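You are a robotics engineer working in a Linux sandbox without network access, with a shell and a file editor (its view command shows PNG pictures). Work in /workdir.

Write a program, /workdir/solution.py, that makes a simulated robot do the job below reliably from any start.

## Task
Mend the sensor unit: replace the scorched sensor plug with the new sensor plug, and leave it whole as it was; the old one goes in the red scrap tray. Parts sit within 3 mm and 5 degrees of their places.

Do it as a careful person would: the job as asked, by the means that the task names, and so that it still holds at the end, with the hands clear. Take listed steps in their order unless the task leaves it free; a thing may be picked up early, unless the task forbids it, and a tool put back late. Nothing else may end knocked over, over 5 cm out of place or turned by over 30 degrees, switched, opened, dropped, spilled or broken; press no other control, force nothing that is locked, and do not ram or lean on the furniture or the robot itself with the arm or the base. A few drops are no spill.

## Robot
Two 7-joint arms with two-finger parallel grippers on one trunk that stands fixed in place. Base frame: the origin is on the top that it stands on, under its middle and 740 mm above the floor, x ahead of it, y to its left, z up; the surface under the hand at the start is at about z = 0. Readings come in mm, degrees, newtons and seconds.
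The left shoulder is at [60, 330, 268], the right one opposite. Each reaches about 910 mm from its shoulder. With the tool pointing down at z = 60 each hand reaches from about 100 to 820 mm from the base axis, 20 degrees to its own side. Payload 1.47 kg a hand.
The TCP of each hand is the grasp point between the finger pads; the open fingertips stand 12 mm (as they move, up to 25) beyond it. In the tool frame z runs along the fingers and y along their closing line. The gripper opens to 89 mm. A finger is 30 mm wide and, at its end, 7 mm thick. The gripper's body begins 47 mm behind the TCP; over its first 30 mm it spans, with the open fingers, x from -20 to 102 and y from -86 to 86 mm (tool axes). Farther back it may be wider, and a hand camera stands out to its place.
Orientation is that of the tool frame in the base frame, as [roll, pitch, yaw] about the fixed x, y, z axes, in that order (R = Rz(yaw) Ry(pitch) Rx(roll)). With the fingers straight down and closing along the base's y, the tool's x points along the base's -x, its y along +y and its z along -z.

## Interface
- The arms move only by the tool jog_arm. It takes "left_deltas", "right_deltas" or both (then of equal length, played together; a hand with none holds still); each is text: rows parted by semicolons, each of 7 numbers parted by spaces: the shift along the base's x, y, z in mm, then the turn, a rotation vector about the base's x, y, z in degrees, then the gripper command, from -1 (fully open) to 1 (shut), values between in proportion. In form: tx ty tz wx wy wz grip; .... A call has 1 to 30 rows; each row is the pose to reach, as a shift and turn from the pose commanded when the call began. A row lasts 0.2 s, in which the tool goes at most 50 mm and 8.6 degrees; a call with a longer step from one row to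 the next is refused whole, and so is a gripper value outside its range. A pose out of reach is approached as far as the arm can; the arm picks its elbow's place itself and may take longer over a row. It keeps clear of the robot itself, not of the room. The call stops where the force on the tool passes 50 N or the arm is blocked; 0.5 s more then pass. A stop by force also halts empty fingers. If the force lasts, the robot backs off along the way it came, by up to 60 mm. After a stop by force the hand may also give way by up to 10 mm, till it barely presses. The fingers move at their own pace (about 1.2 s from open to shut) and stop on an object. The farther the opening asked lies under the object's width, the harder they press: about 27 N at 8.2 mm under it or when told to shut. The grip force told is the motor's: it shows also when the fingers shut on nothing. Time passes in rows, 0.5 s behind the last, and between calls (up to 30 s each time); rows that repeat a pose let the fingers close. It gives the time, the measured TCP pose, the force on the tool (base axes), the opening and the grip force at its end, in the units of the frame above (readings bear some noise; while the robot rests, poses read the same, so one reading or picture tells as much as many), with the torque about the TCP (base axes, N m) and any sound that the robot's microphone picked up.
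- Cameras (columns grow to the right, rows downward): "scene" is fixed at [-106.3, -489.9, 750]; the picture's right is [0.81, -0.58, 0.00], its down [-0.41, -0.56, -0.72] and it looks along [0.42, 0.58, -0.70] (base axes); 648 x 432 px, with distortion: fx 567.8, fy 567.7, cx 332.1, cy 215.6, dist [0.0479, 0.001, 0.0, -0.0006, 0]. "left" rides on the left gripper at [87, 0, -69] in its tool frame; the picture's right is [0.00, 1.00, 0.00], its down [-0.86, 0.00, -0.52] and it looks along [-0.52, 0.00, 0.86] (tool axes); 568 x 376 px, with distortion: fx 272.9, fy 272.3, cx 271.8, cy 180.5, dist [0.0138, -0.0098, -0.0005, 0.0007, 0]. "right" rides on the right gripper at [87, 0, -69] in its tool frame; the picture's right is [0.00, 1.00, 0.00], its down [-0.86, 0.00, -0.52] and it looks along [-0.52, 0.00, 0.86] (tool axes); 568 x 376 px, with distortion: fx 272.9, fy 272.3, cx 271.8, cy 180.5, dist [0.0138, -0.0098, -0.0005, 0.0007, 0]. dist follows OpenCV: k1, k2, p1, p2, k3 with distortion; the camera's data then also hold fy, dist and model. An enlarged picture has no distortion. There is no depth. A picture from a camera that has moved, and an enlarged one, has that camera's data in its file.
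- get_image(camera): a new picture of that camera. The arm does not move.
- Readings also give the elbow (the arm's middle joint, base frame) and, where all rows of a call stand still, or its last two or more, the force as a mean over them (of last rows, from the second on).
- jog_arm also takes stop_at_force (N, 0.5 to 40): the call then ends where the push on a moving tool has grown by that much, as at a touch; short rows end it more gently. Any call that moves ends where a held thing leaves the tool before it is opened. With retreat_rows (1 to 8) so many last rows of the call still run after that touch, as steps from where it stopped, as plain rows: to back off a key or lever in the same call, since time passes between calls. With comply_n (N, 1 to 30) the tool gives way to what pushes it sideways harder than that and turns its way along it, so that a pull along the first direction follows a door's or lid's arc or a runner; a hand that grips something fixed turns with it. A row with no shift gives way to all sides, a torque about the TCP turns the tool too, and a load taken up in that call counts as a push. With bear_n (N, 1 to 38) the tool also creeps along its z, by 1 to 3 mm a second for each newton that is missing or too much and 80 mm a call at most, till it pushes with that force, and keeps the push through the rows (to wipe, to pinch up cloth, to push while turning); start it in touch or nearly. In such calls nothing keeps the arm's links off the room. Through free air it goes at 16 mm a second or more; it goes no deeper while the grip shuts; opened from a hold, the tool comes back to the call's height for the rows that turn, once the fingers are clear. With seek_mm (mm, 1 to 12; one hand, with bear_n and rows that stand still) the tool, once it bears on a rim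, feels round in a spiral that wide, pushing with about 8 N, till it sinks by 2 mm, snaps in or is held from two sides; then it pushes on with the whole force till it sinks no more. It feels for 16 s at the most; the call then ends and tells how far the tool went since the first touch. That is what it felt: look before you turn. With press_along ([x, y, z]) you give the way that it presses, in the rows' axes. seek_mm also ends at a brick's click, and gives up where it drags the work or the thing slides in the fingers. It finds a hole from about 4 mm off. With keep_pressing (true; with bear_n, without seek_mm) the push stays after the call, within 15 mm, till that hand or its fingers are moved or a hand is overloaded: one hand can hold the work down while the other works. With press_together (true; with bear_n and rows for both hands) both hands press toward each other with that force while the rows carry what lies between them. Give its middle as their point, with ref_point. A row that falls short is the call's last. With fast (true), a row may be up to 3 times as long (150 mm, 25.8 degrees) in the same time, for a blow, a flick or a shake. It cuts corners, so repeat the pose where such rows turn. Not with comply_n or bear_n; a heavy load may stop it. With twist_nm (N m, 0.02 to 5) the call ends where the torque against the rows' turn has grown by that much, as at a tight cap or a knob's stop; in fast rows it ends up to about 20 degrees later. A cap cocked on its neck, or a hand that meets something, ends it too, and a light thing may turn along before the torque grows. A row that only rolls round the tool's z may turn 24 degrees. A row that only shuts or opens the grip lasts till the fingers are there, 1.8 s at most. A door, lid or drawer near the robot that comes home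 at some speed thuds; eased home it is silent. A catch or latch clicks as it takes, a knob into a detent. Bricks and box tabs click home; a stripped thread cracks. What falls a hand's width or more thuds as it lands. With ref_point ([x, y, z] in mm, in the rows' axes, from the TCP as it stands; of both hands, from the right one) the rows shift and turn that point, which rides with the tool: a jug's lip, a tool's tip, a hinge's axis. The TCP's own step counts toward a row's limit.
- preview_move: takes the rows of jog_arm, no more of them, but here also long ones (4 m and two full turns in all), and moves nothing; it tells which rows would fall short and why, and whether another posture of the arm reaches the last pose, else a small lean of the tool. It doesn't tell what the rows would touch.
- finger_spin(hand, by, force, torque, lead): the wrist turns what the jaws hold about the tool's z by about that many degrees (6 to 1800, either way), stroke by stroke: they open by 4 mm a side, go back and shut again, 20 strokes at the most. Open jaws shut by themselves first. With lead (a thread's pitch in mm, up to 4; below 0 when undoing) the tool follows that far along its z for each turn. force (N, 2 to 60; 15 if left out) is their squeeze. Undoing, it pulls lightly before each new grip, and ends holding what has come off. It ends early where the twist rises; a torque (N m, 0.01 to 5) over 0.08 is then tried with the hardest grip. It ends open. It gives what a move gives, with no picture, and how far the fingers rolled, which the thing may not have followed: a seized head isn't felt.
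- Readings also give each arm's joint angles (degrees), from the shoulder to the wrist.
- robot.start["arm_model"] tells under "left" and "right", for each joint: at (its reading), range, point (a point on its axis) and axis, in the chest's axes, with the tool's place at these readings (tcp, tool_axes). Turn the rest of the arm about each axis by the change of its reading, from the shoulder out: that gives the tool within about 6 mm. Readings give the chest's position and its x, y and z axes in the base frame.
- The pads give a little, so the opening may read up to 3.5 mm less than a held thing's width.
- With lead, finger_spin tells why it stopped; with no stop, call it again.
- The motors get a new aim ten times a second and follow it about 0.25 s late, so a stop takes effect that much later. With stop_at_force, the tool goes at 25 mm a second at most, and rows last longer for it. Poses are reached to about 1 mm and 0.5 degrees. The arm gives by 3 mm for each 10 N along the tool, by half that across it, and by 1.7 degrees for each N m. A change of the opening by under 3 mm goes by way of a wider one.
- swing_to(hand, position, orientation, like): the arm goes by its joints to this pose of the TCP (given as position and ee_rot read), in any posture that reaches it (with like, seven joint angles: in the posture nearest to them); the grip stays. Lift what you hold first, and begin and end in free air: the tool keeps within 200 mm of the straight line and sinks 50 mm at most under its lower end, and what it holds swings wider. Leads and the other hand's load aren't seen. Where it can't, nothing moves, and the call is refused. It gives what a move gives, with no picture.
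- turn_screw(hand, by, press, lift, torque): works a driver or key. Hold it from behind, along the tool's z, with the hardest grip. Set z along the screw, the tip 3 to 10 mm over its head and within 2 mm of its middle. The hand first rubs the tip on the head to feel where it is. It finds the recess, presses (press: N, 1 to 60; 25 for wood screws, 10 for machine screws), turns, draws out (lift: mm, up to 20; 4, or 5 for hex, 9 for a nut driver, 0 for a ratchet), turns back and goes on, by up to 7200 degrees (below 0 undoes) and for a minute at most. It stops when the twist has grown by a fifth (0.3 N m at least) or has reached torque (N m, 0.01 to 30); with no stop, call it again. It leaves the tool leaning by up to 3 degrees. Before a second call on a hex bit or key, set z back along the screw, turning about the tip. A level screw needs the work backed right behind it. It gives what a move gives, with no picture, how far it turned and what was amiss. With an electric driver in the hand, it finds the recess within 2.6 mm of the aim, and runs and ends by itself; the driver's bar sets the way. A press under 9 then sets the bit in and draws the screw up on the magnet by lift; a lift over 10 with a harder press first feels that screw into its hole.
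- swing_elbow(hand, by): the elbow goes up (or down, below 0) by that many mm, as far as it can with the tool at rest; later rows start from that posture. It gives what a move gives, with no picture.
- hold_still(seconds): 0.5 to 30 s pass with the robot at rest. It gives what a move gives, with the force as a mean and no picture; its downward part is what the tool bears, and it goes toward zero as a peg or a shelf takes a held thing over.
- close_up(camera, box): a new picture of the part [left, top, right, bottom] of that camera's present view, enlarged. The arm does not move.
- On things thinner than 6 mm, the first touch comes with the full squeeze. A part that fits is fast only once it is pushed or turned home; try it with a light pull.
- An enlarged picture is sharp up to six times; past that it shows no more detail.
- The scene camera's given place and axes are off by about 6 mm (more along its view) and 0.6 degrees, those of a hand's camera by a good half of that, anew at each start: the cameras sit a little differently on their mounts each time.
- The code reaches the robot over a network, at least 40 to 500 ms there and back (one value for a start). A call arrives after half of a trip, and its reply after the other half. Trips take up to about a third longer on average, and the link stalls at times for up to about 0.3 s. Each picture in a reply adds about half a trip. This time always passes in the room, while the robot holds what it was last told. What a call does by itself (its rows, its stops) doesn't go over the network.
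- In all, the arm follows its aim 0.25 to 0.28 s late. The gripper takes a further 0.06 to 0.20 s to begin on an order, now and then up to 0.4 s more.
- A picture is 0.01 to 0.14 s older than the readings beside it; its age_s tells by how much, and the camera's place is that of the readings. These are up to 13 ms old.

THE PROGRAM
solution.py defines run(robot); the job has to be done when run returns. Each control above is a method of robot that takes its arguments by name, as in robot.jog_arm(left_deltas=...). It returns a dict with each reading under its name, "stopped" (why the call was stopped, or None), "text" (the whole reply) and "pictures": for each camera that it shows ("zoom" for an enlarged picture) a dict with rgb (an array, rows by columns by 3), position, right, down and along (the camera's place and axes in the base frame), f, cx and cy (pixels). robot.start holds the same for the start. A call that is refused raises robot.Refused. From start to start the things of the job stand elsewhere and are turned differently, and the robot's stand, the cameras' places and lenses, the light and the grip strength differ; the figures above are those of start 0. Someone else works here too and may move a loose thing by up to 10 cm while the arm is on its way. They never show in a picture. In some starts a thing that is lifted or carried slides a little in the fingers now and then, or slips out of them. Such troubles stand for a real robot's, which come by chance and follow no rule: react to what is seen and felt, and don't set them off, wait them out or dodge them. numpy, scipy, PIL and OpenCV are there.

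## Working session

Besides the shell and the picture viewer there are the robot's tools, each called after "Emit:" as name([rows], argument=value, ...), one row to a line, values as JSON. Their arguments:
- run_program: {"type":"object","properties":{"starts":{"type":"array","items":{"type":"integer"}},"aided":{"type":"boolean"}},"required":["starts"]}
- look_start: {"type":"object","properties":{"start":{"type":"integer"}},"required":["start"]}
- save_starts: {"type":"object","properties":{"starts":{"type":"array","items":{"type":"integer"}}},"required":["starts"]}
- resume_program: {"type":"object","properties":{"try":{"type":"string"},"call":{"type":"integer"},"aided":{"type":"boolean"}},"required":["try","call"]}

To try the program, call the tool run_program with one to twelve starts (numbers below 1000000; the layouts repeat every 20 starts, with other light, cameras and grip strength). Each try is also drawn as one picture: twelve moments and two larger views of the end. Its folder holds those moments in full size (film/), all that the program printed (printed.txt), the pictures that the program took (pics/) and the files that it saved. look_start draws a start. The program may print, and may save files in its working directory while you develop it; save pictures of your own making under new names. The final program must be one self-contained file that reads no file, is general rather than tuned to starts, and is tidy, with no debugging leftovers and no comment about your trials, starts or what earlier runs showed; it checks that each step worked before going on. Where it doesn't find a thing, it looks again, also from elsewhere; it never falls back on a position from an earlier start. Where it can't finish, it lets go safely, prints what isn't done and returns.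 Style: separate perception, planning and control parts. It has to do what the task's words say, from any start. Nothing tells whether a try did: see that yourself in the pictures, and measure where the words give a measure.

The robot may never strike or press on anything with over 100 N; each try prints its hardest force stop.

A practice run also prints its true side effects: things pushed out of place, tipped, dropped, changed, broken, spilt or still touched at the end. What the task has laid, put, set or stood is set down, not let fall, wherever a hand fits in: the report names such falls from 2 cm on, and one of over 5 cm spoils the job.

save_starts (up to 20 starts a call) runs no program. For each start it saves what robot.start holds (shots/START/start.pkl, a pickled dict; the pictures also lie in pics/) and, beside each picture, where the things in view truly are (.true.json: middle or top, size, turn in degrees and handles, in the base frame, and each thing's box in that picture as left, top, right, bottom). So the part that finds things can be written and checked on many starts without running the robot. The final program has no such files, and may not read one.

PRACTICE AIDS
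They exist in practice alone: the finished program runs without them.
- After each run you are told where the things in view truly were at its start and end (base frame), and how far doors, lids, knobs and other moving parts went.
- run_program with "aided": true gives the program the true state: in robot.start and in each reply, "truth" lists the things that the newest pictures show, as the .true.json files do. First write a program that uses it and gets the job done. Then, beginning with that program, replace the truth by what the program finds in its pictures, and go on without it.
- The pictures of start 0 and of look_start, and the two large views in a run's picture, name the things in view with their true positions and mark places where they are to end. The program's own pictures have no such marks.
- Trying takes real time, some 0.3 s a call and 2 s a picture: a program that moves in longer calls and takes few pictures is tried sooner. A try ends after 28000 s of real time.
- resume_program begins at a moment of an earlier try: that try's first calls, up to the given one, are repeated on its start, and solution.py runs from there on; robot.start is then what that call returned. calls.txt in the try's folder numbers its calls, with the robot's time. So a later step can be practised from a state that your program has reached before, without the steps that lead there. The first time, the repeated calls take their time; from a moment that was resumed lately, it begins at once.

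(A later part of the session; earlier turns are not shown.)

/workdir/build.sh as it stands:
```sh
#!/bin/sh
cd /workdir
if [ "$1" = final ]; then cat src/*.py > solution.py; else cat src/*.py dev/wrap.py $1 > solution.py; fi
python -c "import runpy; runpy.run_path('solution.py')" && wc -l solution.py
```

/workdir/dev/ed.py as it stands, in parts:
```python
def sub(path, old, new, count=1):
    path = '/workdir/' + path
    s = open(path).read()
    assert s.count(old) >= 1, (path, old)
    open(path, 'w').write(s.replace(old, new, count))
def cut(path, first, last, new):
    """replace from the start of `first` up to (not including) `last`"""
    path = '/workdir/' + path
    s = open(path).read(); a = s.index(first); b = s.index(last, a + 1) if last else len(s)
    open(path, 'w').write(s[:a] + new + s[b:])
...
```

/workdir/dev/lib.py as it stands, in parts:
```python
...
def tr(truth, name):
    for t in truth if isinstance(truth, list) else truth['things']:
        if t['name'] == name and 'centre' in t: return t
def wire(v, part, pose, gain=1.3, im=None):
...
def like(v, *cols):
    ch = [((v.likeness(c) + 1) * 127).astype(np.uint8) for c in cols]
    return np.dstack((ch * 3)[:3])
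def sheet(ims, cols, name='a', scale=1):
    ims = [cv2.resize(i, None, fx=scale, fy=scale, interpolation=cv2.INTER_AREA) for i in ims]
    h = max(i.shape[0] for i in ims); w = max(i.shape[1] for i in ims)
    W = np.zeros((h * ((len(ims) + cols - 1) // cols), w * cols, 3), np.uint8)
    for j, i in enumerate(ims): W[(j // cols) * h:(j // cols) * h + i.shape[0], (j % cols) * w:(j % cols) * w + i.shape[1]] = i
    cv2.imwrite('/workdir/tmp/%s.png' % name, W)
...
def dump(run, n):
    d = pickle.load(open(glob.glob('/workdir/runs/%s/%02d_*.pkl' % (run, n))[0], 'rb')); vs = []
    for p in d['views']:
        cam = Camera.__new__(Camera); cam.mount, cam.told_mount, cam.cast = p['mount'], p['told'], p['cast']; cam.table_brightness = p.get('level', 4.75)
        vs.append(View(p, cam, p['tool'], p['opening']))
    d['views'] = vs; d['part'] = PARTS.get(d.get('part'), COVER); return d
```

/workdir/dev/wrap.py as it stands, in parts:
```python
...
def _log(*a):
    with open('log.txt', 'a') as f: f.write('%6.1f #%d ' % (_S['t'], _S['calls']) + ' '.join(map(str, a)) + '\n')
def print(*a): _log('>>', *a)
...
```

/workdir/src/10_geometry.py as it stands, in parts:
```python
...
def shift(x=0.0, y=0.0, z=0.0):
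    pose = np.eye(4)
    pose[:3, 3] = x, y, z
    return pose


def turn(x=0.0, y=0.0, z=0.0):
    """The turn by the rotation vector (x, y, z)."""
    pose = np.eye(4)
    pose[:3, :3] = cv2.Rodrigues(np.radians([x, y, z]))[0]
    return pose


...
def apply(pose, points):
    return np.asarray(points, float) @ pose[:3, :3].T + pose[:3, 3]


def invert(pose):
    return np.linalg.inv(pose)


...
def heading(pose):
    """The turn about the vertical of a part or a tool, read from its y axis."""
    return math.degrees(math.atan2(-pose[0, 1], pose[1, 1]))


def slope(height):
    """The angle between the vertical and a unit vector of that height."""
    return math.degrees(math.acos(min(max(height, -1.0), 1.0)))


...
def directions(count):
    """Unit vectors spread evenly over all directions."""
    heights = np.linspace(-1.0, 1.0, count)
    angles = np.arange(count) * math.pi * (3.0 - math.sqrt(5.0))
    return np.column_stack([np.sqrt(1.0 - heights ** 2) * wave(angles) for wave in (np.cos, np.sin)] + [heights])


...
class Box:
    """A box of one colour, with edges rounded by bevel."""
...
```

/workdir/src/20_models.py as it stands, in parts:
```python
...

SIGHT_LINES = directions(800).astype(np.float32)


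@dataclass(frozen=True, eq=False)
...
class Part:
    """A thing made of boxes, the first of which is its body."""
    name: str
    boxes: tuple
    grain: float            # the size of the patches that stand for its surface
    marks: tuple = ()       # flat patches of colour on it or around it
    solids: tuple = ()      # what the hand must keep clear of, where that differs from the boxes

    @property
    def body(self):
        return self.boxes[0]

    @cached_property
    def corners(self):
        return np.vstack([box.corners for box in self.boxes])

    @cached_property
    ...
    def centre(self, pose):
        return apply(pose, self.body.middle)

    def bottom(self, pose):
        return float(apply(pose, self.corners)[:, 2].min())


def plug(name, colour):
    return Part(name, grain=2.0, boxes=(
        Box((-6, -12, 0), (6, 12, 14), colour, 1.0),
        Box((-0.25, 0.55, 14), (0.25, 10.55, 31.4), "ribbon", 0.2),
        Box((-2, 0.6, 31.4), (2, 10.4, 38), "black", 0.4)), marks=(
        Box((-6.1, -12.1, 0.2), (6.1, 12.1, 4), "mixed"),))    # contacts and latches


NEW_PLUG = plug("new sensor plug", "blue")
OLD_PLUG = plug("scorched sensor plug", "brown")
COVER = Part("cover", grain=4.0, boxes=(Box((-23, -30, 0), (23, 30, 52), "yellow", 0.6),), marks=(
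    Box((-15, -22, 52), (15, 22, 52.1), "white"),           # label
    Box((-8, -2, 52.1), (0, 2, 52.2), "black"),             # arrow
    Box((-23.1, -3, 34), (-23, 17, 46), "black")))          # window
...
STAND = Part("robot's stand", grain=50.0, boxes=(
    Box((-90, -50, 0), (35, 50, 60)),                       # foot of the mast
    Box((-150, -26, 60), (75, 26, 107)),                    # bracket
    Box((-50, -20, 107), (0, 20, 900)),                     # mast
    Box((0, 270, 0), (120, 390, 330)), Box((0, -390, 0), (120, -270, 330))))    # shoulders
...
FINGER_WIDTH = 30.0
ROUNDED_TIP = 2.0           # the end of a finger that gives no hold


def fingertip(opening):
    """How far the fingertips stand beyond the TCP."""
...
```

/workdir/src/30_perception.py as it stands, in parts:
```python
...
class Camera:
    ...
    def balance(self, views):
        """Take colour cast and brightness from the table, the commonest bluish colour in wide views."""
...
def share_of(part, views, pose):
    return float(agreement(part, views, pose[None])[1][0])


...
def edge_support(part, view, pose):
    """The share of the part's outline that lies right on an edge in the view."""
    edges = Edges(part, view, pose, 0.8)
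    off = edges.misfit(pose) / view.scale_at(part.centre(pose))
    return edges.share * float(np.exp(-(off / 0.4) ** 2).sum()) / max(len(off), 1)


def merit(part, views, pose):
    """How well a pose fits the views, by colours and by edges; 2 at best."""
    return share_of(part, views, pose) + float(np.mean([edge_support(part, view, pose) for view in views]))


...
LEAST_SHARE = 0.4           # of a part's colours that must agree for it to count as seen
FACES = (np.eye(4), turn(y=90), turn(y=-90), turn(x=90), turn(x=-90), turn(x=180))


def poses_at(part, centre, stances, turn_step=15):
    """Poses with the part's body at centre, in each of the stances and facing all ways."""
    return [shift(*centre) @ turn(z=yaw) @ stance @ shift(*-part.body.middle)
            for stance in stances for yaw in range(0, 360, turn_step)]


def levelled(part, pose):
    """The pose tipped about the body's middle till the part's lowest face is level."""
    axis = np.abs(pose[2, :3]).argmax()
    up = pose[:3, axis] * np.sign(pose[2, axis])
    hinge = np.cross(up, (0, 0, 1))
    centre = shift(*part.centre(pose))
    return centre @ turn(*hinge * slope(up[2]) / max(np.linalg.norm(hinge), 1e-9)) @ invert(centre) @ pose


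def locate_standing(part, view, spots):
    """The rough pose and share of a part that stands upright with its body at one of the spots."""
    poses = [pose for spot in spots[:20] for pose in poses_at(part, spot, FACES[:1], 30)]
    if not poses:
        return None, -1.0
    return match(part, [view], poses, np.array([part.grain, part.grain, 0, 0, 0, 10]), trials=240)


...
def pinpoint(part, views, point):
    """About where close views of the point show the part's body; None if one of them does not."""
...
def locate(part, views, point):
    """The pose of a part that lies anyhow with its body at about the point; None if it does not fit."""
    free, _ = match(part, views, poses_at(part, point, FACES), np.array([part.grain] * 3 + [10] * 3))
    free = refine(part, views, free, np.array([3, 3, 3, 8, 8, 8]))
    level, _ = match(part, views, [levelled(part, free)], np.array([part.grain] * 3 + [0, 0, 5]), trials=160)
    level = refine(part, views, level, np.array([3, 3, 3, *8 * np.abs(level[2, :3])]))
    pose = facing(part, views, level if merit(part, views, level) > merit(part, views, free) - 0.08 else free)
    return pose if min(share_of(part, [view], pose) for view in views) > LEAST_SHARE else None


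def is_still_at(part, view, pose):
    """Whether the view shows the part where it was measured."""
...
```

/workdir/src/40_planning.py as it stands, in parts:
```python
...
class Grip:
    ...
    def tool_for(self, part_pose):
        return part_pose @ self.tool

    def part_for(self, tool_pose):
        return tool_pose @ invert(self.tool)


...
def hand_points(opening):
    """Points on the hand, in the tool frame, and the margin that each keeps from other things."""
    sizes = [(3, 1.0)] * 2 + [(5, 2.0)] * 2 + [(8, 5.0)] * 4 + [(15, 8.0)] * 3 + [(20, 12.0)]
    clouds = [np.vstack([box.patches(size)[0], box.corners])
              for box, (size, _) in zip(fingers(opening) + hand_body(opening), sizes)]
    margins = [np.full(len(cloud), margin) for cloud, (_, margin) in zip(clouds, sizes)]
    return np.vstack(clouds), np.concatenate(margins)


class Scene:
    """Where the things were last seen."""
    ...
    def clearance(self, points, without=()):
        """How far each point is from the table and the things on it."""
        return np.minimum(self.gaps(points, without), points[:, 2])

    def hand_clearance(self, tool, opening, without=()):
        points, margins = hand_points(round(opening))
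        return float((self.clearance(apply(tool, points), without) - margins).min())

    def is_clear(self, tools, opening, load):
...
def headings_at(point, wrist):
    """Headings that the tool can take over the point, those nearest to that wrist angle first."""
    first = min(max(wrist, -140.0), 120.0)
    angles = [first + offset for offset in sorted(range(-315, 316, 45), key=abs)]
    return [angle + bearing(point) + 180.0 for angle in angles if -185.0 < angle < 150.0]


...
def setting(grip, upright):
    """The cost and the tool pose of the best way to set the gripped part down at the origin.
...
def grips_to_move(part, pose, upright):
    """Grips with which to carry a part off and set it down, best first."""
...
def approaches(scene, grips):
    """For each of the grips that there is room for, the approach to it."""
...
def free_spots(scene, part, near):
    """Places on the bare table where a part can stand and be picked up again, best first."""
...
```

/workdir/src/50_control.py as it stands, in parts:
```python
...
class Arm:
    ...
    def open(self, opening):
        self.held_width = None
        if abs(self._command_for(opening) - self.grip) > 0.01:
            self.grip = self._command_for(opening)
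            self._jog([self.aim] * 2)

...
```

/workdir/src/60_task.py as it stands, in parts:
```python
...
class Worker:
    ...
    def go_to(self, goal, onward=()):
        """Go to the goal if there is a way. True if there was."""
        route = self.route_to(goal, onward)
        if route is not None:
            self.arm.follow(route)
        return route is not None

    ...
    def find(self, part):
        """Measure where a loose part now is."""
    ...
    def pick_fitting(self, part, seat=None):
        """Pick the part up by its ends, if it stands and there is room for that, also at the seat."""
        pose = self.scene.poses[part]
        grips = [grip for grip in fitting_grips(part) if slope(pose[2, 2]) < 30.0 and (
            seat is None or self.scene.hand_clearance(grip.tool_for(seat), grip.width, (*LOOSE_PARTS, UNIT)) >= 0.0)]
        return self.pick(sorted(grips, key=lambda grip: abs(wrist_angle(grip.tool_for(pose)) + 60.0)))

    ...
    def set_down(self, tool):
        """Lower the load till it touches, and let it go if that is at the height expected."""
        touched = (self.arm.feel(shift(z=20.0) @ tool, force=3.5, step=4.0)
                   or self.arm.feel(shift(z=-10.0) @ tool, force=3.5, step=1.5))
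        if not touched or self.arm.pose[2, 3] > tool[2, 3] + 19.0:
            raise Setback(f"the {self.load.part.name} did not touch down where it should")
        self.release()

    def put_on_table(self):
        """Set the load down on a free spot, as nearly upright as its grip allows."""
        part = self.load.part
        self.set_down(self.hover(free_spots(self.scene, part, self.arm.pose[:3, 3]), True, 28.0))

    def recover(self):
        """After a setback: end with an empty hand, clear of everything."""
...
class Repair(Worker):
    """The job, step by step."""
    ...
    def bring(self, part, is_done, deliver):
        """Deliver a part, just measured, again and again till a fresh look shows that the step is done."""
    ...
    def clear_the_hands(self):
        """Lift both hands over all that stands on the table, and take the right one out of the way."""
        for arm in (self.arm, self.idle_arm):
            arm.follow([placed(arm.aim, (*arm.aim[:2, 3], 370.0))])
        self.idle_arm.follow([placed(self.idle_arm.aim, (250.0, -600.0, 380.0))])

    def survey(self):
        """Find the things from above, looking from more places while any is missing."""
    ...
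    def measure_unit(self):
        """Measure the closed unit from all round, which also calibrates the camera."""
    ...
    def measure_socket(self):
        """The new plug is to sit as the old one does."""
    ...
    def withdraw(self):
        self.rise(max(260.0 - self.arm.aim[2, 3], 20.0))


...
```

```bash
cd /workdir && cat dev/wrap.py dev/e10.py dev/sum.py dev/ed.py; ls; ls dev; nproc
```

```text
# ---------------- development wrapper (not part of the final program)
import pickle as _pickle, time as _time, builtins as _b, traceback as _tb
_S = {'truth': None, 't': 0.0, 'n': 0, 'calls': 0, 'pv': 0}
_NAMES = {COVER: 'unit cover', NEW_PLUG: 'new sensor plug', OLD_PLUG: 'scorched sensor plug', TRAY: 'red scrap tray'}
def _log(*a):
    with open('log.txt', 'a') as f: f.write('%6.1f #%d ' % (_S['t'], _S['calls']) + ' '.join(map(str, a)) + '\n')
def print(*a): _log('>>', *a)
def _true(part):
    T = _S['truth']
    if not T: return None
    for t in T if isinstance(T, list) else T['things']:
        if t['name'] == _NAMES.get(part) and 'centre' in t: return t
def _desc(part, pose):
    if pose is None: return 'None'
    mid = {COVER: (0, 0, 26), TRAY: (0, 0, 15)}.get(part, (-1, 0, 19))
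    c = apply(pose, mid); t = _true(part)
    s = '%s hd %.1f lean %.1f' % (np.round(c, 1), heading(pose), slope(pose[2, 2]))
    if t: s += ' | err %s yaw %.0f tilt %s' % (np.round(c - t['centre'], 1), wrap(heading(pose) - t['yaw'] - 90), t['tilt'])
    return s
def _dump(tag, **kw):
    _S['n'] += 1
    for v in kw.get('views', []): v._likeness = {}
    out = {k: v for k, v in kw.items() if k != 'views'}
    out['views'] = [dict(rgb=v.rgb.round().clip(0, 255).astype(np.uint8), f=v.focal[0], fy=v.focal[1], cx=v.centre[0], cy=v.centre[1], tool=v.tool, opening=v.opening, mount=v.camera.mount, told=v.camera.told_mount, cast=v.camera.cast, level=v.camera.table_brightness) for v in kw.get('views', [])]
    out['truth'] = _S['truth']
    _pickle.dump(out, open('%02d_%s.pkl' % (_S['n'], tag), 'wb'))
    return _S['n']
class _Proxy:
    def __init__(s, r): s._r = r; s.start = r.start; s.Refused = r.Refused
    def __getattr__(s, n):
        f = getattr(s._r, n)
        def call(**kw):
            rep = f(**kw); _S['calls'] += 1
            if rep.get('truth'): _S['truth'] = rep['truth']
            if 't' in rep: _S['t'] = rep['t']
            if 'left_joint angles' in rep: _S.setdefault('j', []).append(rep['left_joint angles']); (n == 'jog_arm' and abs(rep['left_joint angles'][2]) > 70) and _log('   contorted', rep['left_position'], rep['left_ee_rot'], rep['left_joint angles'], rep['left_elbow'])
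            if n == 'preview_move':
                _S['pv'] += 1
                if 'every row is in reach' not in rep['text']: _log('   preview:', rep['text'][:110].replace('\n', ' '))
            else:
                extra = [l[:90] for l in rep['text'].split('\n') if l.startswith(('heard', 'stopped', 'the left'))]
                if extra: _log('  ', n, {k: v for k, v in kw.items() if 'deltas' not in k and k != 'press_along'}, rep.get('left_position'), 'w', rep.get('left_grip_width'), 'F', rep.get('left_force'), extra)
            return rep
        return call
def _spy(name, show):
    f = globals()[name]
    def g(*a, **k):
        t0 = _time.time(); r = f(*a, **k); show(r, _time.time() - t0, *a); return r
    globals()[name] = g
_spy('locate', lambda r, dt, part, views, point: _log('locate', part.name[:8], _desc(part, r), [round(share_of(part, [v], r), 2) for v in views] if r is not None else np.round(point), '%.1fs' % dt, _dump('locate', part=part.name, views=views, point=point, pose=r)))
_spy('locate_held', lambda r, dt, part, view, exp: _log('held', part.name[:8], _desc(part, r), r is not None and (round(share_of(part, [view], r), 2), np.round((invert(exp) @ r)[:3, 3], 1), round(angle_between(exp, r), 1)), _dump('held', part=part.name, views=[view], expected=exp, pose=r)))
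_spy('is_still_at', lambda r, dt, part, view, pose: _log('still', r, round(share_of(part, [view], pose), 2), _dump('still', part=part.name, views=[view], pose=pose)))
_spy('calibrate', lambda r, dt, cam, views, guess: _log('calib', _desc(COVER, r), np.round((invert(cam.told_mount) @ cam.mount)[:3, 3], 1), len(views), '%.1fs' % dt, _dump('calib', views=views, guess=guess, pose=r)))
_spy('locate_leaflet', lambda r, dt, views: _log('leaflet', r is not None and np.round([*r[:2, 3], heading(r)]), '%.1fs' % dt, _dump('survey', views=views, pose=r)))
_standing = Worker.standing
def _st(self, part, views, height=0.0):
    r = _standing(self, part, views, height)
    _log('standing', part.name[:8], _desc(part, r), r is not None and [round(share_of(part, [v], r), 2) for v in views], len(views) == 1 and _dump('standing', part=part.name, views=views, pose=r)); return r
Worker.standing = _st
_shut = Arm.shut_on
def _sh(self, width):
    r = _shut(self, width); _log('shut', width, self.opening, np.round(self.pose[:3, 3], 1), 'hd %.0f tilt %.0f' % (heading(self.pose), slope(-self.pose[2, 2]))); return r
Arm.shut_on = _sh
_run = run
def run(robot):
    t0 = _time.time()
    try: _run(_Proxy(robot))
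    except Exception: _log(_tb.format_exc()); raise
    j = np.array(_S.get('j', [[0] * 7]))
    _log('END real %.0fs previews %d' % (_time.time() - t0, _S['pv']), 'j3', j[:, 2].min(), j[:, 2].max(), 'j7', j[:, 6].min(), j[:, 6].max())
def run(robot):
    robot = _Proxy(robot); _S['truth'] = robot.start['truth']
    r = Repair(robot); a = r.arm
    r.clear_the_hands()
    a.follow([shift(300, 100, 370) @ DOWN]); robot.get_image(camera='left')
    def true_pose():
        robot.get_image(camera='left'); t = _true(NEW_PLUG)
        return None if t is None or t['tilt'] > 5 else shift(*t['centre']) @ turn(z=t['yaw'] + 90) @ shift(1, 0, -19)
    pose = true_pose()
    for k in range(4):
        if pose is None: break
        kind = 'AB'[k % 2]
        grips = [Grip(NEW_PLUG, shift(z=26.8) @ turn(z=y) @ DOWN, 24, 0) for y in (0, 180)] if kind == 'A' else [Grip(NEW_PLUG, shift(0, 3, 41) @ turn(z=y) @ DOWN, 4, 0) for y in (90, 270)]
        g = min(grips, key=lambda g: abs(wrist_angle(g.tool_for(pose)) + 60)); goal = g.tool_for(pose)
        a.open(g.width + 20); r.go_to(shift(z=45) @ goal)
        p2 = true_pose()
        if p2 is None: break
        if distance_between(p2, pose) > 3: pose = p2; continue
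        a.feel(goal, 6, 3); a.shut_on(g.width); out = []
        try:
            for i in range(14):
                a.follow([shift(-30 * (i % 2), 90 * (i % 2), 25) @ goal] if i % 2 else [shift(z=25) @ goal])
                t = _true(NEW_PLUG); out.append('%d' % round(a.pose[2, 3] - t['centre'][2]) + ('/%d' % t['tilt'] if t['tilt'] > 1 else ''))
            a.feel(shift(z=-5) @ a.aim, 3, 4); a.feel(shift(z=-25) @ a.aim, 3, 1.5)
        except Slip: out.append('OUT')
        _log('RESULT', kind, ' '.join(out))
        a.open(g.width + 20); r.rise(80); pose = true_pose()
import sys,glob,re
for pat in sys.argv[1:]:
  for d in sorted(glob.glob('/workdir/runs/'+pat)):
    L=open(d+'/log.txt').read().split('\n')
    print('==',d.split('/')[-1], [l for l in L if 'END' in l or 'Error' in l][-1:], 'done', sum('>> Done' in l for l in L))
    for l in L:
        bad = ('>>' in l and 'Done:' not in l) or 'None' in l or 'still False' in l or 'left the tool' in l or 'bear_n' in l
        m=re.search(r'(locate|held|calib).*err \[(.*?)\] yaw (\S+) tilt \S+ (.*)',l)
        if m:
            e=[abs(float(v)) for v in m.group(2).split()]
            sh=[float(v) for v in re.findall(r'[\[( ](0\.\d+)[,\]]',m.group(4))] if m.group(1)!='calib' else []
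            bad |= max(e)>1.4 or abs(float(m.group(3)))>2 or min(sh[:2 if m.group(1)=='locate' else 1]+[1])<0.6
        if bad: print('  ',l[:175])
def sub(path, old, new, count=1):
    path = '/workdir/' + path
    s = open(path).read()
    assert s.count(old) >= 1, (path, old)
    open(path, 'w').write(s.replace(old, new, count))
def cut(path, first, last, new):
    """replace from the start of `first` up to (not including) `last`"""
    path = '/workdir/' + path
    s = open(path).read(); a = s.index(first); b = s.index(last, a + 1) if last else len(s)
    open(path, 'w').write(s[:a] + new + s[b:])
G, M, P, L, C, T = ['src/' + n + '.py' for n in ('10_geometry', '20_models', '30_perception', '40_planning', '50_control', '60_task')]
build.sh
dev
pics
runs
shots
solution.py
src
start0
tmp
base.py
e1.py
e10.py
e2.py
e3.py
e4.py
e5.py
e6.py
e7.py
e8.py
e9.py
ed.py
feat.py
lib.py
mont.py
p0.py
redo.py
show.py
sum.py
t1.py
t10.py
t11.py
t12.py
t13.py
t2.py
t3.py
t4.py
t5.py
t6.py
t7.py
t8.py
t9.py
wrap.py
2
```

```bash
cd /workdir && cat dev/redo.py dev/show.py dev/lib.py; ls -d */ ; ls runs 2>/dev/null | tail -30
```

```text
# re-run the perception on the dumps of runs
exec(open('/workdir/dev/lib.py').read())
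from multiprocessing import Pool
NAMES={COVER:'unit cover',TRAY:'red scrap tray'}
def one(run):
    out=[]; s=dump(run,1); c0=s['views'][0].camera; c0.balance(s['views'])
    for f in sorted(glob.glob('/workdir/runs/%s/[0-9]*_*.pkl'%run)):
        n,tag=os.path.basename(f)[:-4].split('_')
        if tag not in TAGS: continue
        d=dump(run,int(n)); part=d['part']; vs=d['views']
        for v in vs: v.camera.table_brightness=c0.table_brightness; v.camera.cast=c0.cast
        t=d['truth'] and tr(d['truth'],NAMES.get(part,part.name))
        if tag=='locate': q=pinpoint(part,vs,d['point']); p=None if q is None else locate(part,vs,q)
        if tag=='held': p=locate_held(part,vs[0],d['expected'])
        if tag=='calib':
            cam=vs[0].camera; cam.mount=cam.told_mount
            for v in vs: v.camera=cam
            p=calibrate(cam,vs,d['guess'])
        if tag=='still':
            out.append((tag,part.name[:5],run,n,is_still_at(part,vs[0],d['pose']),round(merit(part,vs,refine(part,vs,d['pose'],np.ones(6),(1.5,.8))),2))); continue
        if p is None: out.append((tag,part.name[:5],run,n,None)); continue
        ref=None
        if t: e=np.round(apply(p,(0,0,26) if part is COVER else (-1,0,19))-t['centre'],1); ey=round(wrap(heading(p)-t['yaw']-90),1); el=round(slope(p[2,2])-t['tilt'],1)
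        elif d['pose'] is not None: e=np.round((p-d['pose'])[:3,3],1); ey=round(angle_between(p,d['pose']),1); el=0
        else: e,ey,el=np.full(3,99.),0,0
        out.append((tag,part.name[:5],run,n,e,ey,el,[round(share_of(part,[v],p),2) for v in vs],round(np.mean([edge_support(part,v,p) for v in vs]),2)))
    return out
TAGS=sys.argv[1].split(',')
runs=[os.path.basename(d) for pat in sys.argv[2:] for d in sorted(glob.glob('/workdir/runs/'+pat))]
with Pool(2) as pool: res=[r for o in pool.map(one,runs) for r in o]
for key in sorted({r[:2] for r in res}):
    rs=[r for r in res if r[:2]==key]; good=[r for r in rs if len(r)>6]
    if good:
        E=np.array([[*r[4],r[5],r[6]] for r in good]); sh=np.array([min(r[7]) for r in good])
        print(key,len(rs),'median',np.median(E,0),'p90',np.percentile(abs(E),90,axis=0),'share min/med',sh.min(),np.median(sh),'supp',min(r[8] for r in good))
    else: print(key,len(rs),'min share of True',min([r[5] for r in rs if r[4]]+[9]))
    for r in rs:
        if r[4] is None or r[4] is False or (len(r)>6 and (abs(r[4]).max()>1.5 or abs(r[5])>3 or abs(r[6])>3 or min(r[7])<0.5)): print('    ',*r[2:])
exec(open('/workdir/dev/lib.py').read())
ims=[]
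for a in sys.argv[1:]:
    run,ns=a.split(':')
    for n in ns.split(','):
        d=dump(run,int(n)); part=d['part']; pose=d.get('pose'); pose=d.get('expected') if pose is None else pose
        for v in d['views'][:2]:
            ims.append(wire(v,part,pose,1.6)); ims.append(like(v,part.body.colour,'white' if part is COVER else 'ribbon','black'))
sheet(ims,4,scale=0.75)
import pickle, sys, time, glob, os
for f in sorted(glob.glob('/workdir/src/*.py')): exec(compile(open(f).read(), f, 'exec'))
np.set_printoptions(precision=2, suppress=True, linewidth=200)
def load(p): return pickle.load(open('/workdir/runs/' + p + '.pkl', 'rb'))
def tool_of(p):
    t = shift(*p['tcp']); t[:3, :3] = Rotation.from_euler('xyz', p['rpy'], degrees=True).as_matrix(); return t
def view_of(p, cam): return View(p, cam, tool_of(p), p['w'])
def tr(truth, name):
    for t in truth if isinstance(truth, list) else truth['things']:
        if t['name'] == name and 'centre' in t: return t
def wire(v, part, pose, gain=1.3, im=None):
    if im is None: im = np.clip(v.rgb * gain, 0, 255).astype(np.uint8)[..., ::-1].copy()
    if pose is None: return im
    for b in part.boxes + part.marks:
        c = v.project(apply(pose, b.corners))
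        for i in range(8):
            for k in (1, 2, 4):
                if not i & k: cv2.line(im, tuple(np.round(c[i] * 8).astype(int)), tuple(np.round(c[i | k] * 8).astype(int)), (0, 255, 255), 1, cv2.LINE_AA, 3)
    return im
def like(v, *cols):
    ch = [((v.likeness(c) + 1) * 127).astype(np.uint8) for c in cols]
    return np.dstack((ch * 3)[:3])
def sheet(ims, cols, name='a', scale=1):
    ims = [cv2.resize(i, None, fx=scale, fy=scale, interpolation=cv2.INTER_AREA) for i in ims]
    h = max(i.shape[0] for i in ims); w = max(i.shape[1] for i in ims)
    W = np.zeros((h * ((len(ims) + cols - 1) // cols), w * cols, 3), np.uint8)
    for j, i in enumerate(ims): W[(j // cols) * h:(j // cols) * h + i.shape[0], (j % cols) * w:(j % cols) * w + i.shape[1]] = i
    cv2.imwrite('/workdir/tmp/%s.png' % name, W)
def xyh(p): return None if p is None else np.round([*p[:3, 3], heading(p)], 1)
PARTS={p.name:p for p in (COVER,NEW_PLUG,OLD_PLUG,TRAY)}
def dump(run, n):
    d = pickle.load(open(glob.glob('/workdir/runs/%s/%02d_*.pkl' % (run, n))[0], 'rb')); vs = []
    for p in d['views']:
        cam = Camera.__new__(Camera); cam.mount, cam.told_mount, cam.cast = p['mount'], p['told'], p['cast']; cam.table_brightness = p.get('level', 4.75)
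        vs.append(View(p, cam, p['tool'], p['opening']))
    d['views'] = vs; d['part'] = PARTS.get(d.get('part'), COVER); return d
dev/
pics/
runs/
shots/
src/
start0/
tmp/
010_start15
010_start18
010_start19
010_start22
010_start23
010_start27
010_start28
010_start4
010_start5
011_start0
012_start0
013_start0
013_start10
013_start12
013_start18
013_start27
013_start9
014_start10
015_start1
015_start10
015_start2
015_start3
015_start4
015_start5
015_start7
015_start9
016_start10
016_start27
016_start5
016_start7
```

```bash
cd /workdir && OMP_NUM_THREADS=1 python - <<'E'
exec(open('/workdir/dev/lib.py').read())
# distribution of edge support among the logged locate results
rows=[]
for run in [os.path.basename(d) for d in sorted(glob.glob('/workdir/runs/01[35]_*'))]:
    s=dump(run,1); c0=s['views'][0].camera; c0.balance(s['views'])
    for f in sorted(glob.glob('/workdir/runs/%s/[0-9]*_locate.pkl'%run)):
        n=int(os.path.basename(f).split('_')[0]); d=dump(run,n)
        if d['pose'] is None: continue
        for v in d['views']: v.camera.table_brightness=c0.table_brightness; v.camera.cast=c0.cast
        p=d['pose']; part=d['part']
        rows.append((round(np.mean([edge_support(part,v,p) for v in d['views']]),2), round(share_of(part,d['views'],p),2), part.name[:5], run,n, round(part.bottom(p),1)))
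rows.sort()
for r in rows[:14]: print(r)
print(len(rows), np.median([r[0] for r in rows]))
E
```

```text
(np.float64(0.15), 0.14, 'scorc', '013_start27', 9, 0.6)
(np.float64(0.41), 0.91, 'scorc', '015_start1', 14, 4.5)
(np.float64(0.48), 0.86, 'new s', '015_start10', 25, -1.1)
(np.float64(0.51), 0.9, 'scorc', '013_start9', 8, 4.0)
(np.float64(0.52), 0.94, 'scorc', '013_start10', 5, 39.8)
(np.float64(0.52), 0.95, 'scorc', '013_start0', 5, 40.1)
(np.float64(0.52), 0.96, 'scorc', '015_start9', 5, 39.3)
(np.float64(0.53), 0.87, 'new s', '015_start10', 22, -1.4)
(np.float64(0.53), 0.87, 'new s', '015_start10', 24, -1.5)
(np.float64(0.53), 0.9, 'scorc', '013_start0', 8, 4.2)
(np.float64(0.54), 0.95, 'scorc', '013_start18', 5, 40.2)
(np.float64(0.54), 0.95, 'scorc', '013_start27', 5, 40.1)
(np.float64(0.54), 0.96, 'scorc', '015_start7', 5, 40.3)
(np.float64(0.57), 0.87, 'scorc', '015_start7', 8, 3.8)
123 0.77
```

```bash
cd /workdir && python - <<'E'
exec(open('/workdir/dev/ed.py').read())
sub(P, """    return pose if min(share_of(part, [view], pose) for view in views) > LEAST_SHARE else None


def is_still_at""", """    fits = min(share_of(part, [view], pose) for view in views) > LEAST_SHARE and merit(part, views, pose) > 1.0
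    return pose if fits else None


def is_still_at""")
sub(M, """ROUNDED_TIP = 2.0           # the end of a finger that gives no hold
""", """ROUNDED_TIP = 2.0           # the end of a finger that gives no hold
WRIST_RING = np.array([apply(turn(z=angle), (76, 0, -247)) for angle in range(0, 360, 30)])
WRIST_RADIUS = 45.0         # of the arm's last bend, which lies somewhere on that ring in the tool frame
""")
sub(L, """    return np.vstack(clouds), np.concatenate(margins)
""", """    return np.vstack([*clouds, WRIST_RING]), np.concatenate([*margins, np.full(len(WRIST_RING), WRIST_RADIUS)])
""")
E
cat > dev/e11.py <<'E'
def _tip(self, part, sign):
    """lay the part on its front or back on purpose"""
    self.find(part)
    if slope(self.scene.poses[part][2, 2]) > 20: return
    try:
        self.pick_fitting(part)
        g = self.load
        for spot in free_spots(self.scene, part, self.arm.pose[:3, 3]):
            for yaw in headings_at(spot, self.arm.wrist):
                pose = turn(z=yaw) @ turn(y=sign * 50) @ invert(turn(z=heading(g.tool)))
                pose = shift(*spot[:2], -part.bottom(pose)) @ pose
                tool = g.tool_for(pose)
                if self.scene.hand_clearance(tool, g.width + 16, (part,)) >= -3 and self.go_to(shift(z=28) @ tool, [tool]):
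                    _log('TIP', part.name, sign, spot, yaw)
                    self.set_down(tool); return
        _log('TIP impossible'); self.put_on_table()
    except Setback as s:
        _log('TIP setback', s); self.recover()
def _do(self):
    self.clear_the_hands(); self.survey(); self.measure_unit()
    self.bring(COVER, self.is_aside, self.put_aside)
    self.measure_socket()
    self.bring(OLD_PLUG, self.is_scrapped, self.scrap)
    for part in (NEW_PLUG, COVER):
        _tip(self, part, -1)
        self.find(part)
        self.bring(part, self.is_seated, self.fit)
    self.withdraw()
Repair.do = _do
E
./build.sh dev/e11.py && cat dev/t13.py && OMP_NUM_THREADS=1 python dev/t13.py
```

```text
1663 solution.py
exec(open('/workdir/dev/lib.py').read())
sc=Scene()
for part,name,st in ((NEW_PLUG,'90',turn(y=90)),(NEW_PLUG,'100',turn(y=-100)),(NEW_PLUG,'103',turn(y=-103)),(NEW_PLUG,'end',turn(x=90)),(COVER,'y',turn(y=90)),(COVER,'x',turn(x=90)),(COVER,'inv',turn(x=180))):
    pose=shift(300,200)@st; pose=shift(z=-part.bottom(pose))@pose; sc.poses={STAND:np.eye(4),part:pose}
    t0=time.time(); gs=grips_to_move(part,pose,True); t1=time.time(); a=next(approaches(sc,gs)); c,tool=setting(a.grip,True)
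    print(part.name[:5],name,len(gs),'%.1f %.1fs'%(t1-t0,time.time()-t1),'idx',gs.index(a.grip),'pick tilt %.0f'%slope(-a.goal[2,2]),'w %.0f area %.0f'%(a.grip.width,a.grip.area),'place tilt %.0f'%slope(-tool[2,2]),'lean %.0f'%slope(a.grip.part_for(tool)[2,2]),'cost %.0f'%c, tool[:3,3])
new s 90 3252 1.6 0.1s idx 136 pick tilt 10 w 24 area 67 place tilt 60 lean 20 cost 60 [17.08  0.   27.73]
new s 100 3154 1.7 0.2s idx 161 pick tilt 5 w 24 area 111 place tilt 0 lean 95 cost 306 [-0.    0.   27.39]
new s 103 3206 1.7 0.2s idx 161 pick tilt 8 w 24 area 111 place tilt 0 lean 95 cost 306 [-0.    0.   27.39]
new s end 2518 1.5 0.0s idx 0 pick tilt 15 w 12 area 103 place tilt 63 lean 13 cost 44 [21.76  0.   27.53]
cover y 4554 2.2 0.0s idx 0 pick tilt 25 w 60 area 445 place tilt 63 lean 2 cost 28 [25.42  0.   44.72]
cover x 4563 2.2 0.0s idx 0 pick tilt 20 w 46 area 432 place tilt 63 lean 8 cost 35 [32.37  0.05 51.05]
cover inv 4552 2.1 0.0s idx 0 pick tilt 15 w 60 area 506 place tilt 63 lean 103 cost 344 [24.74  0.   45.47]
```

```bash
cd /workdir && OMP_NUM_THREADS=1 python - <<'E'
exec(open('/workdir/dev/lib.py').read())
for run,n in (('015_start10',22),('015_start10',24),('015_start10',25),('015_start10',20),('015_start10',21),('015_start10',23)):
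    try: d=dump(run,n)
    except Exception as e: continue
    if d.get('pose') is None or 'point' not in d: continue
    p=d['pose']; part=d['part']; print(run,n,part.name,'lean %.1f'%slope(p[2,2]),'bottom %.1f'%part.bottom(p), np.round(p[2,:3],2), part.centre(p), tr(d['truth'],part.name))
    sc=Scene(); sc.poses[part]=p
    gs=grips_to_move(part,p,True); a=next(approaches(sc,gs)); c,tool=setting(a.grip,True)
    print('   idx',gs.index(a.grip),'pick tilt %.0f'%slope(-a.goal[2,2]),'w %.0f area %.0f'%(a.grip.width,a.grip.area),'place tilt %.0f'%slope(-tool[2,2]),'lean %.0f'%slope(a.grip.part_for(tool)[2,2]),'cost %.0f'%c)
E
grep -n "locate\|>>" runs/015_start10/log.txt | cut -c1-190 | tail -30
```

```text
015_start10 22 new sensor plug lean 90.0 bottom -1.4 [1. 0. 0.] [280.96 160.83   4.62] {'name': 'new sensor plug', 'centre': [284.0, 172.0, 5.0], 'size': [24.0, 14.0, 38.0], 'yaw': 164.0, 'tilt': 100, 'foot_top_z': [-6.0, 15.0]}
   idx 178 pick tilt 5 w 24 area 79 place tilt 60 lean 25 cost 74
015_start10 24 new sensor plug lean 90.0 bottom -1.5 [1. 0. 0.] [280.96 160.64   4.51] {'name': 'new sensor plug', 'centre': [284.0, 172.0, 5.0], 'size': [24.0, 14.0, 38.0], 'yaw': 164.0, 'tilt': 100, 'foot_top_z': [-6.0, 15.0]}
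   idx 178 pick tilt 5 w 24 area 79 place tilt 60 lean 25 cost 74
015_start10 25 new sensor plug lean 90.0 bottom -1.1 [1. 0. 0.] [280.64 161.3    4.94] {'name': 'new sensor plug', 'centre': [286.0, 172.0, 5.0], 'size': [24.0, 14.0, 38.0], 'yaw': 151.0, 'tilt': 100, 'foot_top_z': [-6.0, 15.0]}
   idx 178 pick tilt 5 w 24 area 79 place tilt 60 lean 25 cost 74
015_start10 20 new sensor plug lean 99.5 bottom 0.1 [ 0.98 -0.07 -0.16] [233.77 116.8    7.95] {'name': 'new sensor plug', 'centre': [232.0, 128.0, 5.0], 'size': [24.0, 14.0, 38.0], 'yaw': -169.0, 'tilt': 100, 'foot_top_z': [-6.0, 15.0]}
   idx 168 pick tilt 15 w 24 area 52 place tilt 63 lean 23 cost 68
10: 104.7 #60 locate cover [400.  260.4  25.9] hd 48.0 lean 0.0 | err [-0.   0.4 -0.1] yaw -0 tilt 0 [0.94, 0.93] 2.6s 4
11: 104.7 #60 >> Done: take the cover off.
12: 117.4 #68 locate scorched [254.   10.   59.2] hd -1.1 lean 0.0 | err [0.  0.  0.2] yaw -1 tilt 0 [0.86, 0.89] 5.3s 5
18: 160.6 #93 locate scorched [ 262.3 -189.7   23.1] hd -8.1 lean 0.0 | err [0.3 0.3 0.1] yaw 1 tilt 0 [0.74, 0.78] 2.2s 8
20: 160.6 #94 >> Done: put the scorched plug in the scrap tray.
21: 173.6 #102 locate new sens [263.2 209.9  19.1] hd -125.2 lean 0.0 | err [ 0.2 -0.1  0.1] yaw 1 tilt 0 [0.92, 0.84] 2.7s 10
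25: 194.1 #112 >> Trying again: the part slipped in the fingers.
26: 206.8 #123 locate new sens [260.  174.   19.7] hd -102.0 lean 0.0 | err [ 0.  -0.   0.7] yaw -1 tilt 0 [0.78, 0.91] 2.1s 12
30: 228.4 #133 >> Trying again: the part slipped in the fingers.
31: 241.4 #144 locate new sens None [255.  40.  33.] 4.5s 14
32: 261.2 #156 locate new sens None [227. 100.   7.] 2.6s 15
33: 280.0 #168 locate new sens [229.7 108.2   5.5] hd -56.7 lean 103.2 | err [-0.3  0.2  0.5] yaw -1 tilt 103 [0.9, 0.91] 2.7s 16
35: 292.9 #173 >> Trying again: the new sensor plug is no longer where it was.
36: 307.4 #184 locate new sens None [236.  98.   9.] 2.4s 18
37: 325.5 #196 locate new sens [229.7 107.9   5.9] hd -56.8 lean 102.5 | err [-0.3 -0.1  0.9] yaw -1 tilt 103 [0.8, 0.9] 2.2s 19
40: 347.8 #205 >> Trying again: the part slipped in the fingers.
41: 361.0 #216 locate new sens [231.4 128.2   5. ] hd -79.1 lean 99.5 | err [-0.6  0.2 -0. ] yaw -0 tilt 100 [0.91, 0.71] 2.1s 20
45: 407.3 #241 locate new sens [284.1 172.4   3.6] hd -105.1 lean 90.0 | err [ 0.1  0.4 -1.4] yaw 1 tilt 100 [0.83, 0.76] 2.1s 22
47: 417.3 #247 >> Trying again: the new sensor plug is no longer where it was.
48: 431.3 #258 locate new sens [284.1 172.2   3.5] hd -105.3 lean 90.0 | err [ 0.1  0.2 -1.5] yaw 1 tilt 100 [0.81, 0.77] 2.1s 24
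51: 468.5 #281 locate new sens [286.4 171.8   3.9] hd -118.5 lean 90.0 | err [ 0.4 -0.2 -1.1] yaw 0 tilt 100 [0.77, 0.85] 1.9s 25
52: 468.5 #281 >> Stopped: the new sensor plug did not get to its place. Not done: fit the new plug; put the cover back.
```

```bash
cd /workdir && cat > dev/t14.py <<'E'
exec(open('/workdir/dev/lib.py').read())
sc=Scene()
for lean,z in ((90,6),(90,5),(90,4.5),(96,7),(100,7),(100,8),(103,7.5),(103,8.5),(106,9)):
    part=NEW_PLUG; pose=shift(300,200,z)@turn(y=-lean)@shift(*-part.body.middle); sc.poses={STAND:np.eye(4),part:pose}
    t0=time.time(); gs=grips_to_move(part,pose,True); a=next(approaches(sc,gs)); c,tool=setting(a.grip,True)
    print(lean,z,len(gs),'%.1fs'%(time.time()-t0),'idx',gs.index(a.grip),'pick tilt %.0f'%slope(-a.goal[2,2]),'w %.0f area %.0f'%(a.grip.width,a.grip.area),'place tilt %.0f'%slope(-tool[2,2]),'lean %.0f'%slope(a.grip.part_for(tool)[2,2]),'cost %.0f'%c, tool[:3,3])
E
OMP_NUM_THREADS=1 python dev/t14.py; python dev/show.py 015_start10:20,22,16
```

```text
90 6 3252 2.0s idx 136 pick tilt 10 w 24 area 67 place tilt 60 lean 20 cost 60 [17.08  0.   27.73]
90 5 3252 1.8s idx 153 pick tilt 5 w 24 area 79 place tilt 60 lean 25 cost 74 [16.62  0.   27.71]
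90 4.5 3252 1.9s idx 153 pick tilt 5 w 24 area 79 place tilt 60 lean 25 cost 74 [16.62  0.   27.71]
96 7 3206 1.7s idx 101 pick tilt 11 w 24 area 79 place tilt 60 lean 25 cost 74 [16.62  0.   27.71]
100 7 3154 1.8s idx 124 pick tilt 15 w 24 area 52 place tilt 63 lean 23 cost 68 [19.2   0.   27.78]
100 8 3154 1.7s idx 114 pick tilt 15 w 24 area 55 place tilt 63 lean 23 cost 68 [18.31  0.   27.31]
103 7.5 3206 1.8s idx 161 pick tilt 8 w 24 area 111 place tilt 0 lean 95 cost 306 [-0.    0.   27.39]
103 8.5 3206 1.8s idx 161 pick tilt 8 w 24 area 111 place tilt 0 lean 95 cost 306 [-0.    0.   27.39]
106 9 3230 1.7s idx 117 pick tilt 11 w 24 area 111 place tilt 0 lean 95 cost 306 [-0.    0.   27.39]
```

View /workdir/tmp/a.png

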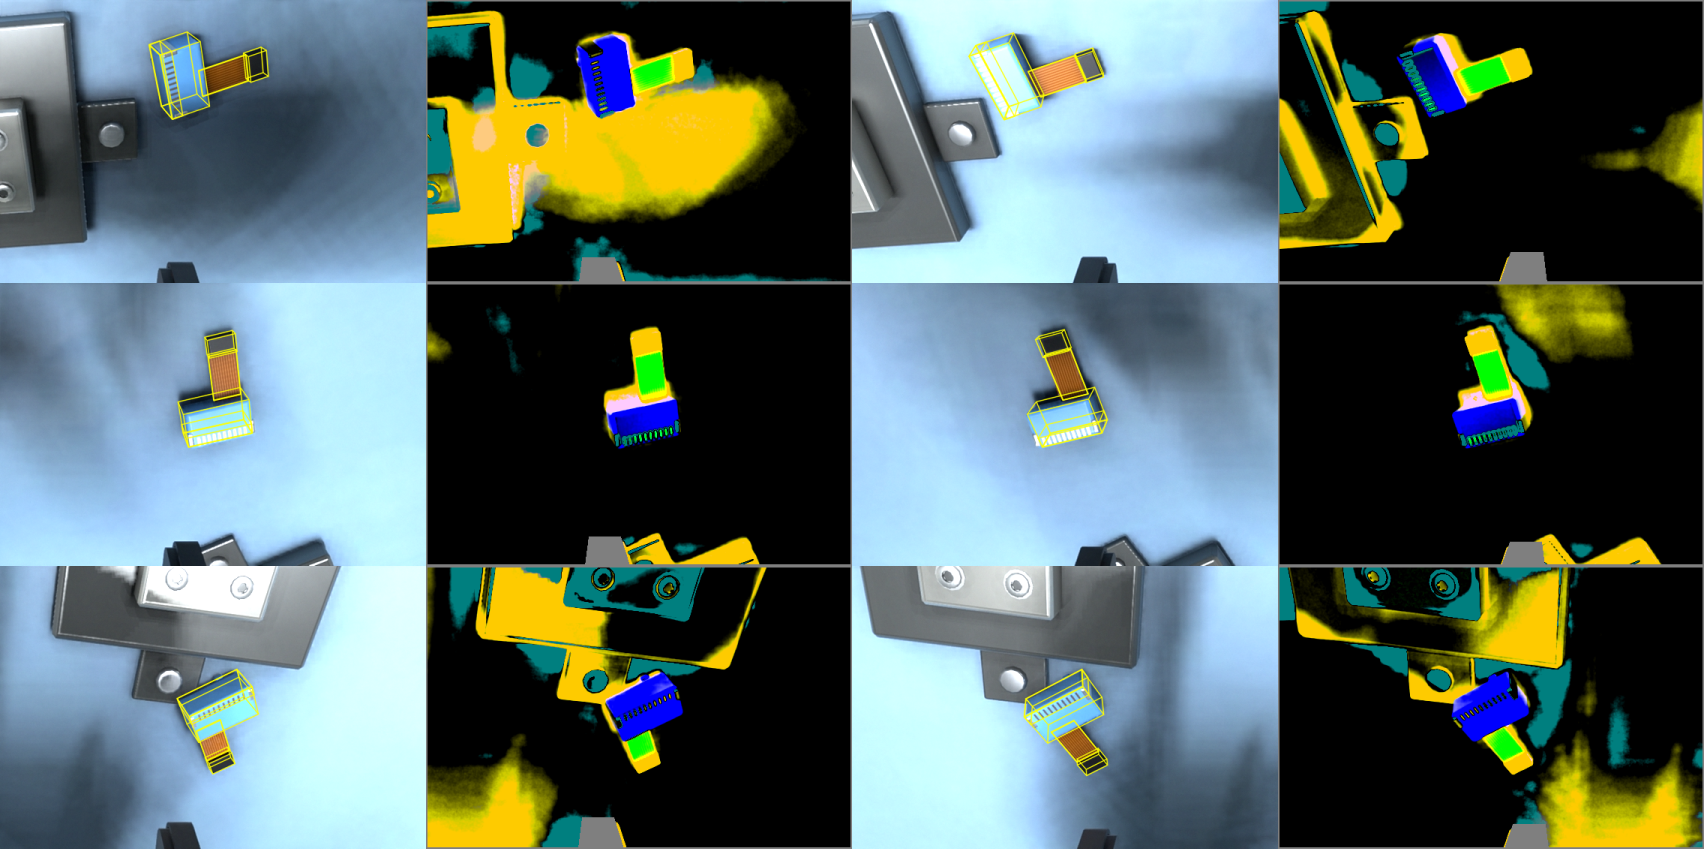

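```bash
cd /workdir && python - <<'E'
exec(open('/workdir/dev/ed.py').read())
sub(L, """    return np.vstack([*clouds, WRIST_RING]), np.concatenate([*margins, np.full(len(WRIST_RING), WRIST_RADIUS)])
""", """    return np.vstack(clouds), np.concatenate(margins)
""")
sub(L, """        return float((self.clearance(apply(tool, points), without) - margins).min())
""", """        wrist = self.clearance(apply(tool, WRIST_RING), (*without, STAND)).min() - WRIST_RADIUS
        return float((self.clearance(apply(tool, points), without) - margins).min(initial=wrist))
""")
sub(M, """SIGHT_LINES = directions(800).astype(np.float32)
""", """SIGHT_LINES = directions(800).astype(np.float32)
ON_ANY_FACE = (np.eye(4), turn(y=-90), turn(y=90), turn(x=90), turn(x=-90), turn(x=180))
""")
sub(M, """    solids: tuple = ()      # what the hand must keep clear of, where that differs from the boxes
""", """    solids: tuple = ()      # what the hand must keep clear of, where that differs from the boxes
    stances: tuple = ON_ANY_FACE    # the ways it can rest on something level, upright first
""")
sub(M, """        Box((-6.1, -12.1, 0.2), (6.1, 12.1, 4), "mixed"),))    # contacts and latches
""", """        Box((-6.1, -12.1, 0.2), (6.1, 12.1, 4), "mixed"),),     # contacts and latches
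        stances=(np.eye(4), turn(y=-100), *ON_ANY_FACE[2:]))    # on its front, the key props it up
""")
sub(P, """FACES = (np.eye(4), turn(y=90), turn(y=-90), turn(x=90), turn(x=-90), turn(x=180))
""", "")
cut(P, "def levelled(part, pose):", "    hinge = np.cross(up", '''def levelled(part, pose):
    """The pose tipped about the body's middle into the nearest stance."""
    up = max((pose[:3, :3] @ stance[2, :3] for stance in part.stances), key=lambda vector: vector[2])
''')
sub(P, "poses_at(part, spot, FACES[:1], 30)", "poses_at(part, spot, part.stances[:1], 30)")
sub(P, "poses_at(part, point, FACES)", "poses_at(part, point, part.stances)")
E
grep -n "FACES" src/*; OMP_NUM_THREADS=1 python dev/t13.py;  OMP_NUM_THREADS=1 python dev/redo.py locate '015_start10' '015_start1' '015_start7' '015_start5'
```

```text
new s 90 3252 1.8 0.1s idx 136 pick tilt 10 w 24 area 67 place tilt 60 lean 20 cost 60 [17.08  0.   27.73]
new s 100 3154 1.5 0.1s idx 124 pick tilt 15 w 24 area 52 place tilt 63 lean 23 cost 68 [19.2   0.   27.78]
new s 103 3206 1.6 0.1s idx 114 pick tilt 18 w 24 area 55 place tilt 63 lean 23 cost 68 [18.31  0.   27.31]
new s end 2518 1.4 0.0s idx 0 pick tilt 15 w 12 area 103 place tilt 63 lean 13 cost 44 [21.76  0.   27.53]
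cover y 4554 2.2 0.0s idx 0 pick tilt 25 w 60 area 445 place tilt 63 lean 2 cost 28 [25.42  0.   44.72]
cover x 4563 2.2 0.0s idx 0 pick tilt 20 w 46 area 432 place tilt 63 lean 8 cost 35 [32.37  0.05 51.05]
cover inv 4552 2.1 0.0s idx 0 pick tilt 15 w 60 area 506 place tilt 63 lean 103 cost 344 [24.74  0.   45.47]
('locate', 'cover') 12 median [-0.15 -0.2   0.   -0.2   0.  ] p90 [0.48 0.49 0.19 0.49 0.  ] share min/med 0.65 0.965 supp 0.76
('locate', 'new s') 18 median [-0.05  0.15  0.35 -0.05  0.  ] p90 [0.63 0.46 0.8  0.86 0.77] share min/med 0.62 0.885 supp 0.68
('locate', 'scorc') 11 median [0.05 0.05 0.15 0.   0.  ] p90 [ 1.7   0.58  2.31 18.58  8.05] share min/med 0.65 0.9299999999999999 supp 0.41
     015_start1 07 None
     015_start1 13 [ 10.7   1.3 -19.5] 175.0 80.5 [0.65, 0.78] 0.51
```

```bash
cd /workdir && grep -n "locate sc\|>>\|shut" runs/015_start1/log.txt | cut -c1-190 | head -30; OMP_NUM_THREADS=1 python - <<'E'
exec(open('/workdir/dev/lib.py').read())
run='015_start1'; s=dump(run,1); c0=s['views'][0].camera; c0.balance(s['views']); ims=[]
for n in (7,13):
    d=dump(run,n); vs=d['views']; part=d['part']
    for v in vs: v.camera.table_brightness=c0.table_brightness; v.camera.cast=c0.cast
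    print(tr(d['truth'],part.name))
    q=pinpoint(part,vs,d['point']); p=locate(part,vs,q); print(q, p is not None and (part.centre(p), slope(p[2,2]), merit(part,vs,p)))
    for v in vs: ims+= [wire(v,part,p,1.6), like(v,'brown','ribbon','black')]
sheet(ims,4,scale=.75)
E
```

```text
7:  75.2 #43 shut 60 59.9 [305.3  10.1  79.5] hd 0 tilt 0
11: 101.5 #60 >> Done: take the cover off.
12: 113.1 #68 locate scorched [304.    9.8  58.8] hd -0.9 lean 0.0 | err [-0.  -0.2 -0.2] yaw -1 tilt 0 [0.88, 0.9] 3.5s 5
14: 128.5 #75 shut 24 24.2 [304.8  10.1  71.8] hd 0 tilt 0
17: 134.1 #78 >> Trying again: the part slipped in the fingers.
18: 148.0 #90 locate scorched None [ 312. -165.   10.] 2.6s 7
19: 164.2 #102 locate scorched [336.8 -90.1   6.5] hd -127.5 lean 90.0 | err [-0.2 -0.1 -0.5] yaw -0 tilt 90 [0.87, 0.88] 2.4s 8
22: 186.2 #111 shut 24.2 24.0 [338.1 -86.   30.9] hd -128 tilt 0
26: 221.7 #136 locate scorched None [ 313. -186.   10.] 4.0s 13
27: 242.7 #148 locate scorched [ 302.  -188.9   11.5] hd -169.4 lean 90.0 | err [0.  0.1 0.5] yaw -0 tilt 90 [0.86, 0.83] 2.4s 14
29: 242.7 #149 >> Done: put the scorched plug in the scrap tray.
32: 270.1 #164 shut 24 23.8 [239.6 -95.2  34.6] hd -16 tilt 0
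37: 301.6 #186 >> Done: fit the new plug.
40: 327.2 #201 shut 60 60.1 [179.5 100.2  46.6] hd -10 tilt 0
44: 359.0 #221 >> Done: put the cover back.
{'name': 'scorched sensor plug', 'centre': [337.0, -90.0, 7.0], 'size': [24.0, 14.0, 38.0], 'yaw': 143.0, 'tilt': 90, 'foot_top_z': [0.0, 14.0]}
[337.16 -97.25  12.89] False
{'name': 'scorched sensor plug', 'centre': [302.0, -189.0, 11.0], 'size': [24.0, 14.0, 38.0], 'yaw': 101.0, 'tilt': 90, 'foot_top_z': [4.0, 18.0]}
[ 309.8  -188.72   13.75] (array([ 313.54, -187.14,    3.52]), 170.528245973738, 1.2292875813514694)
```

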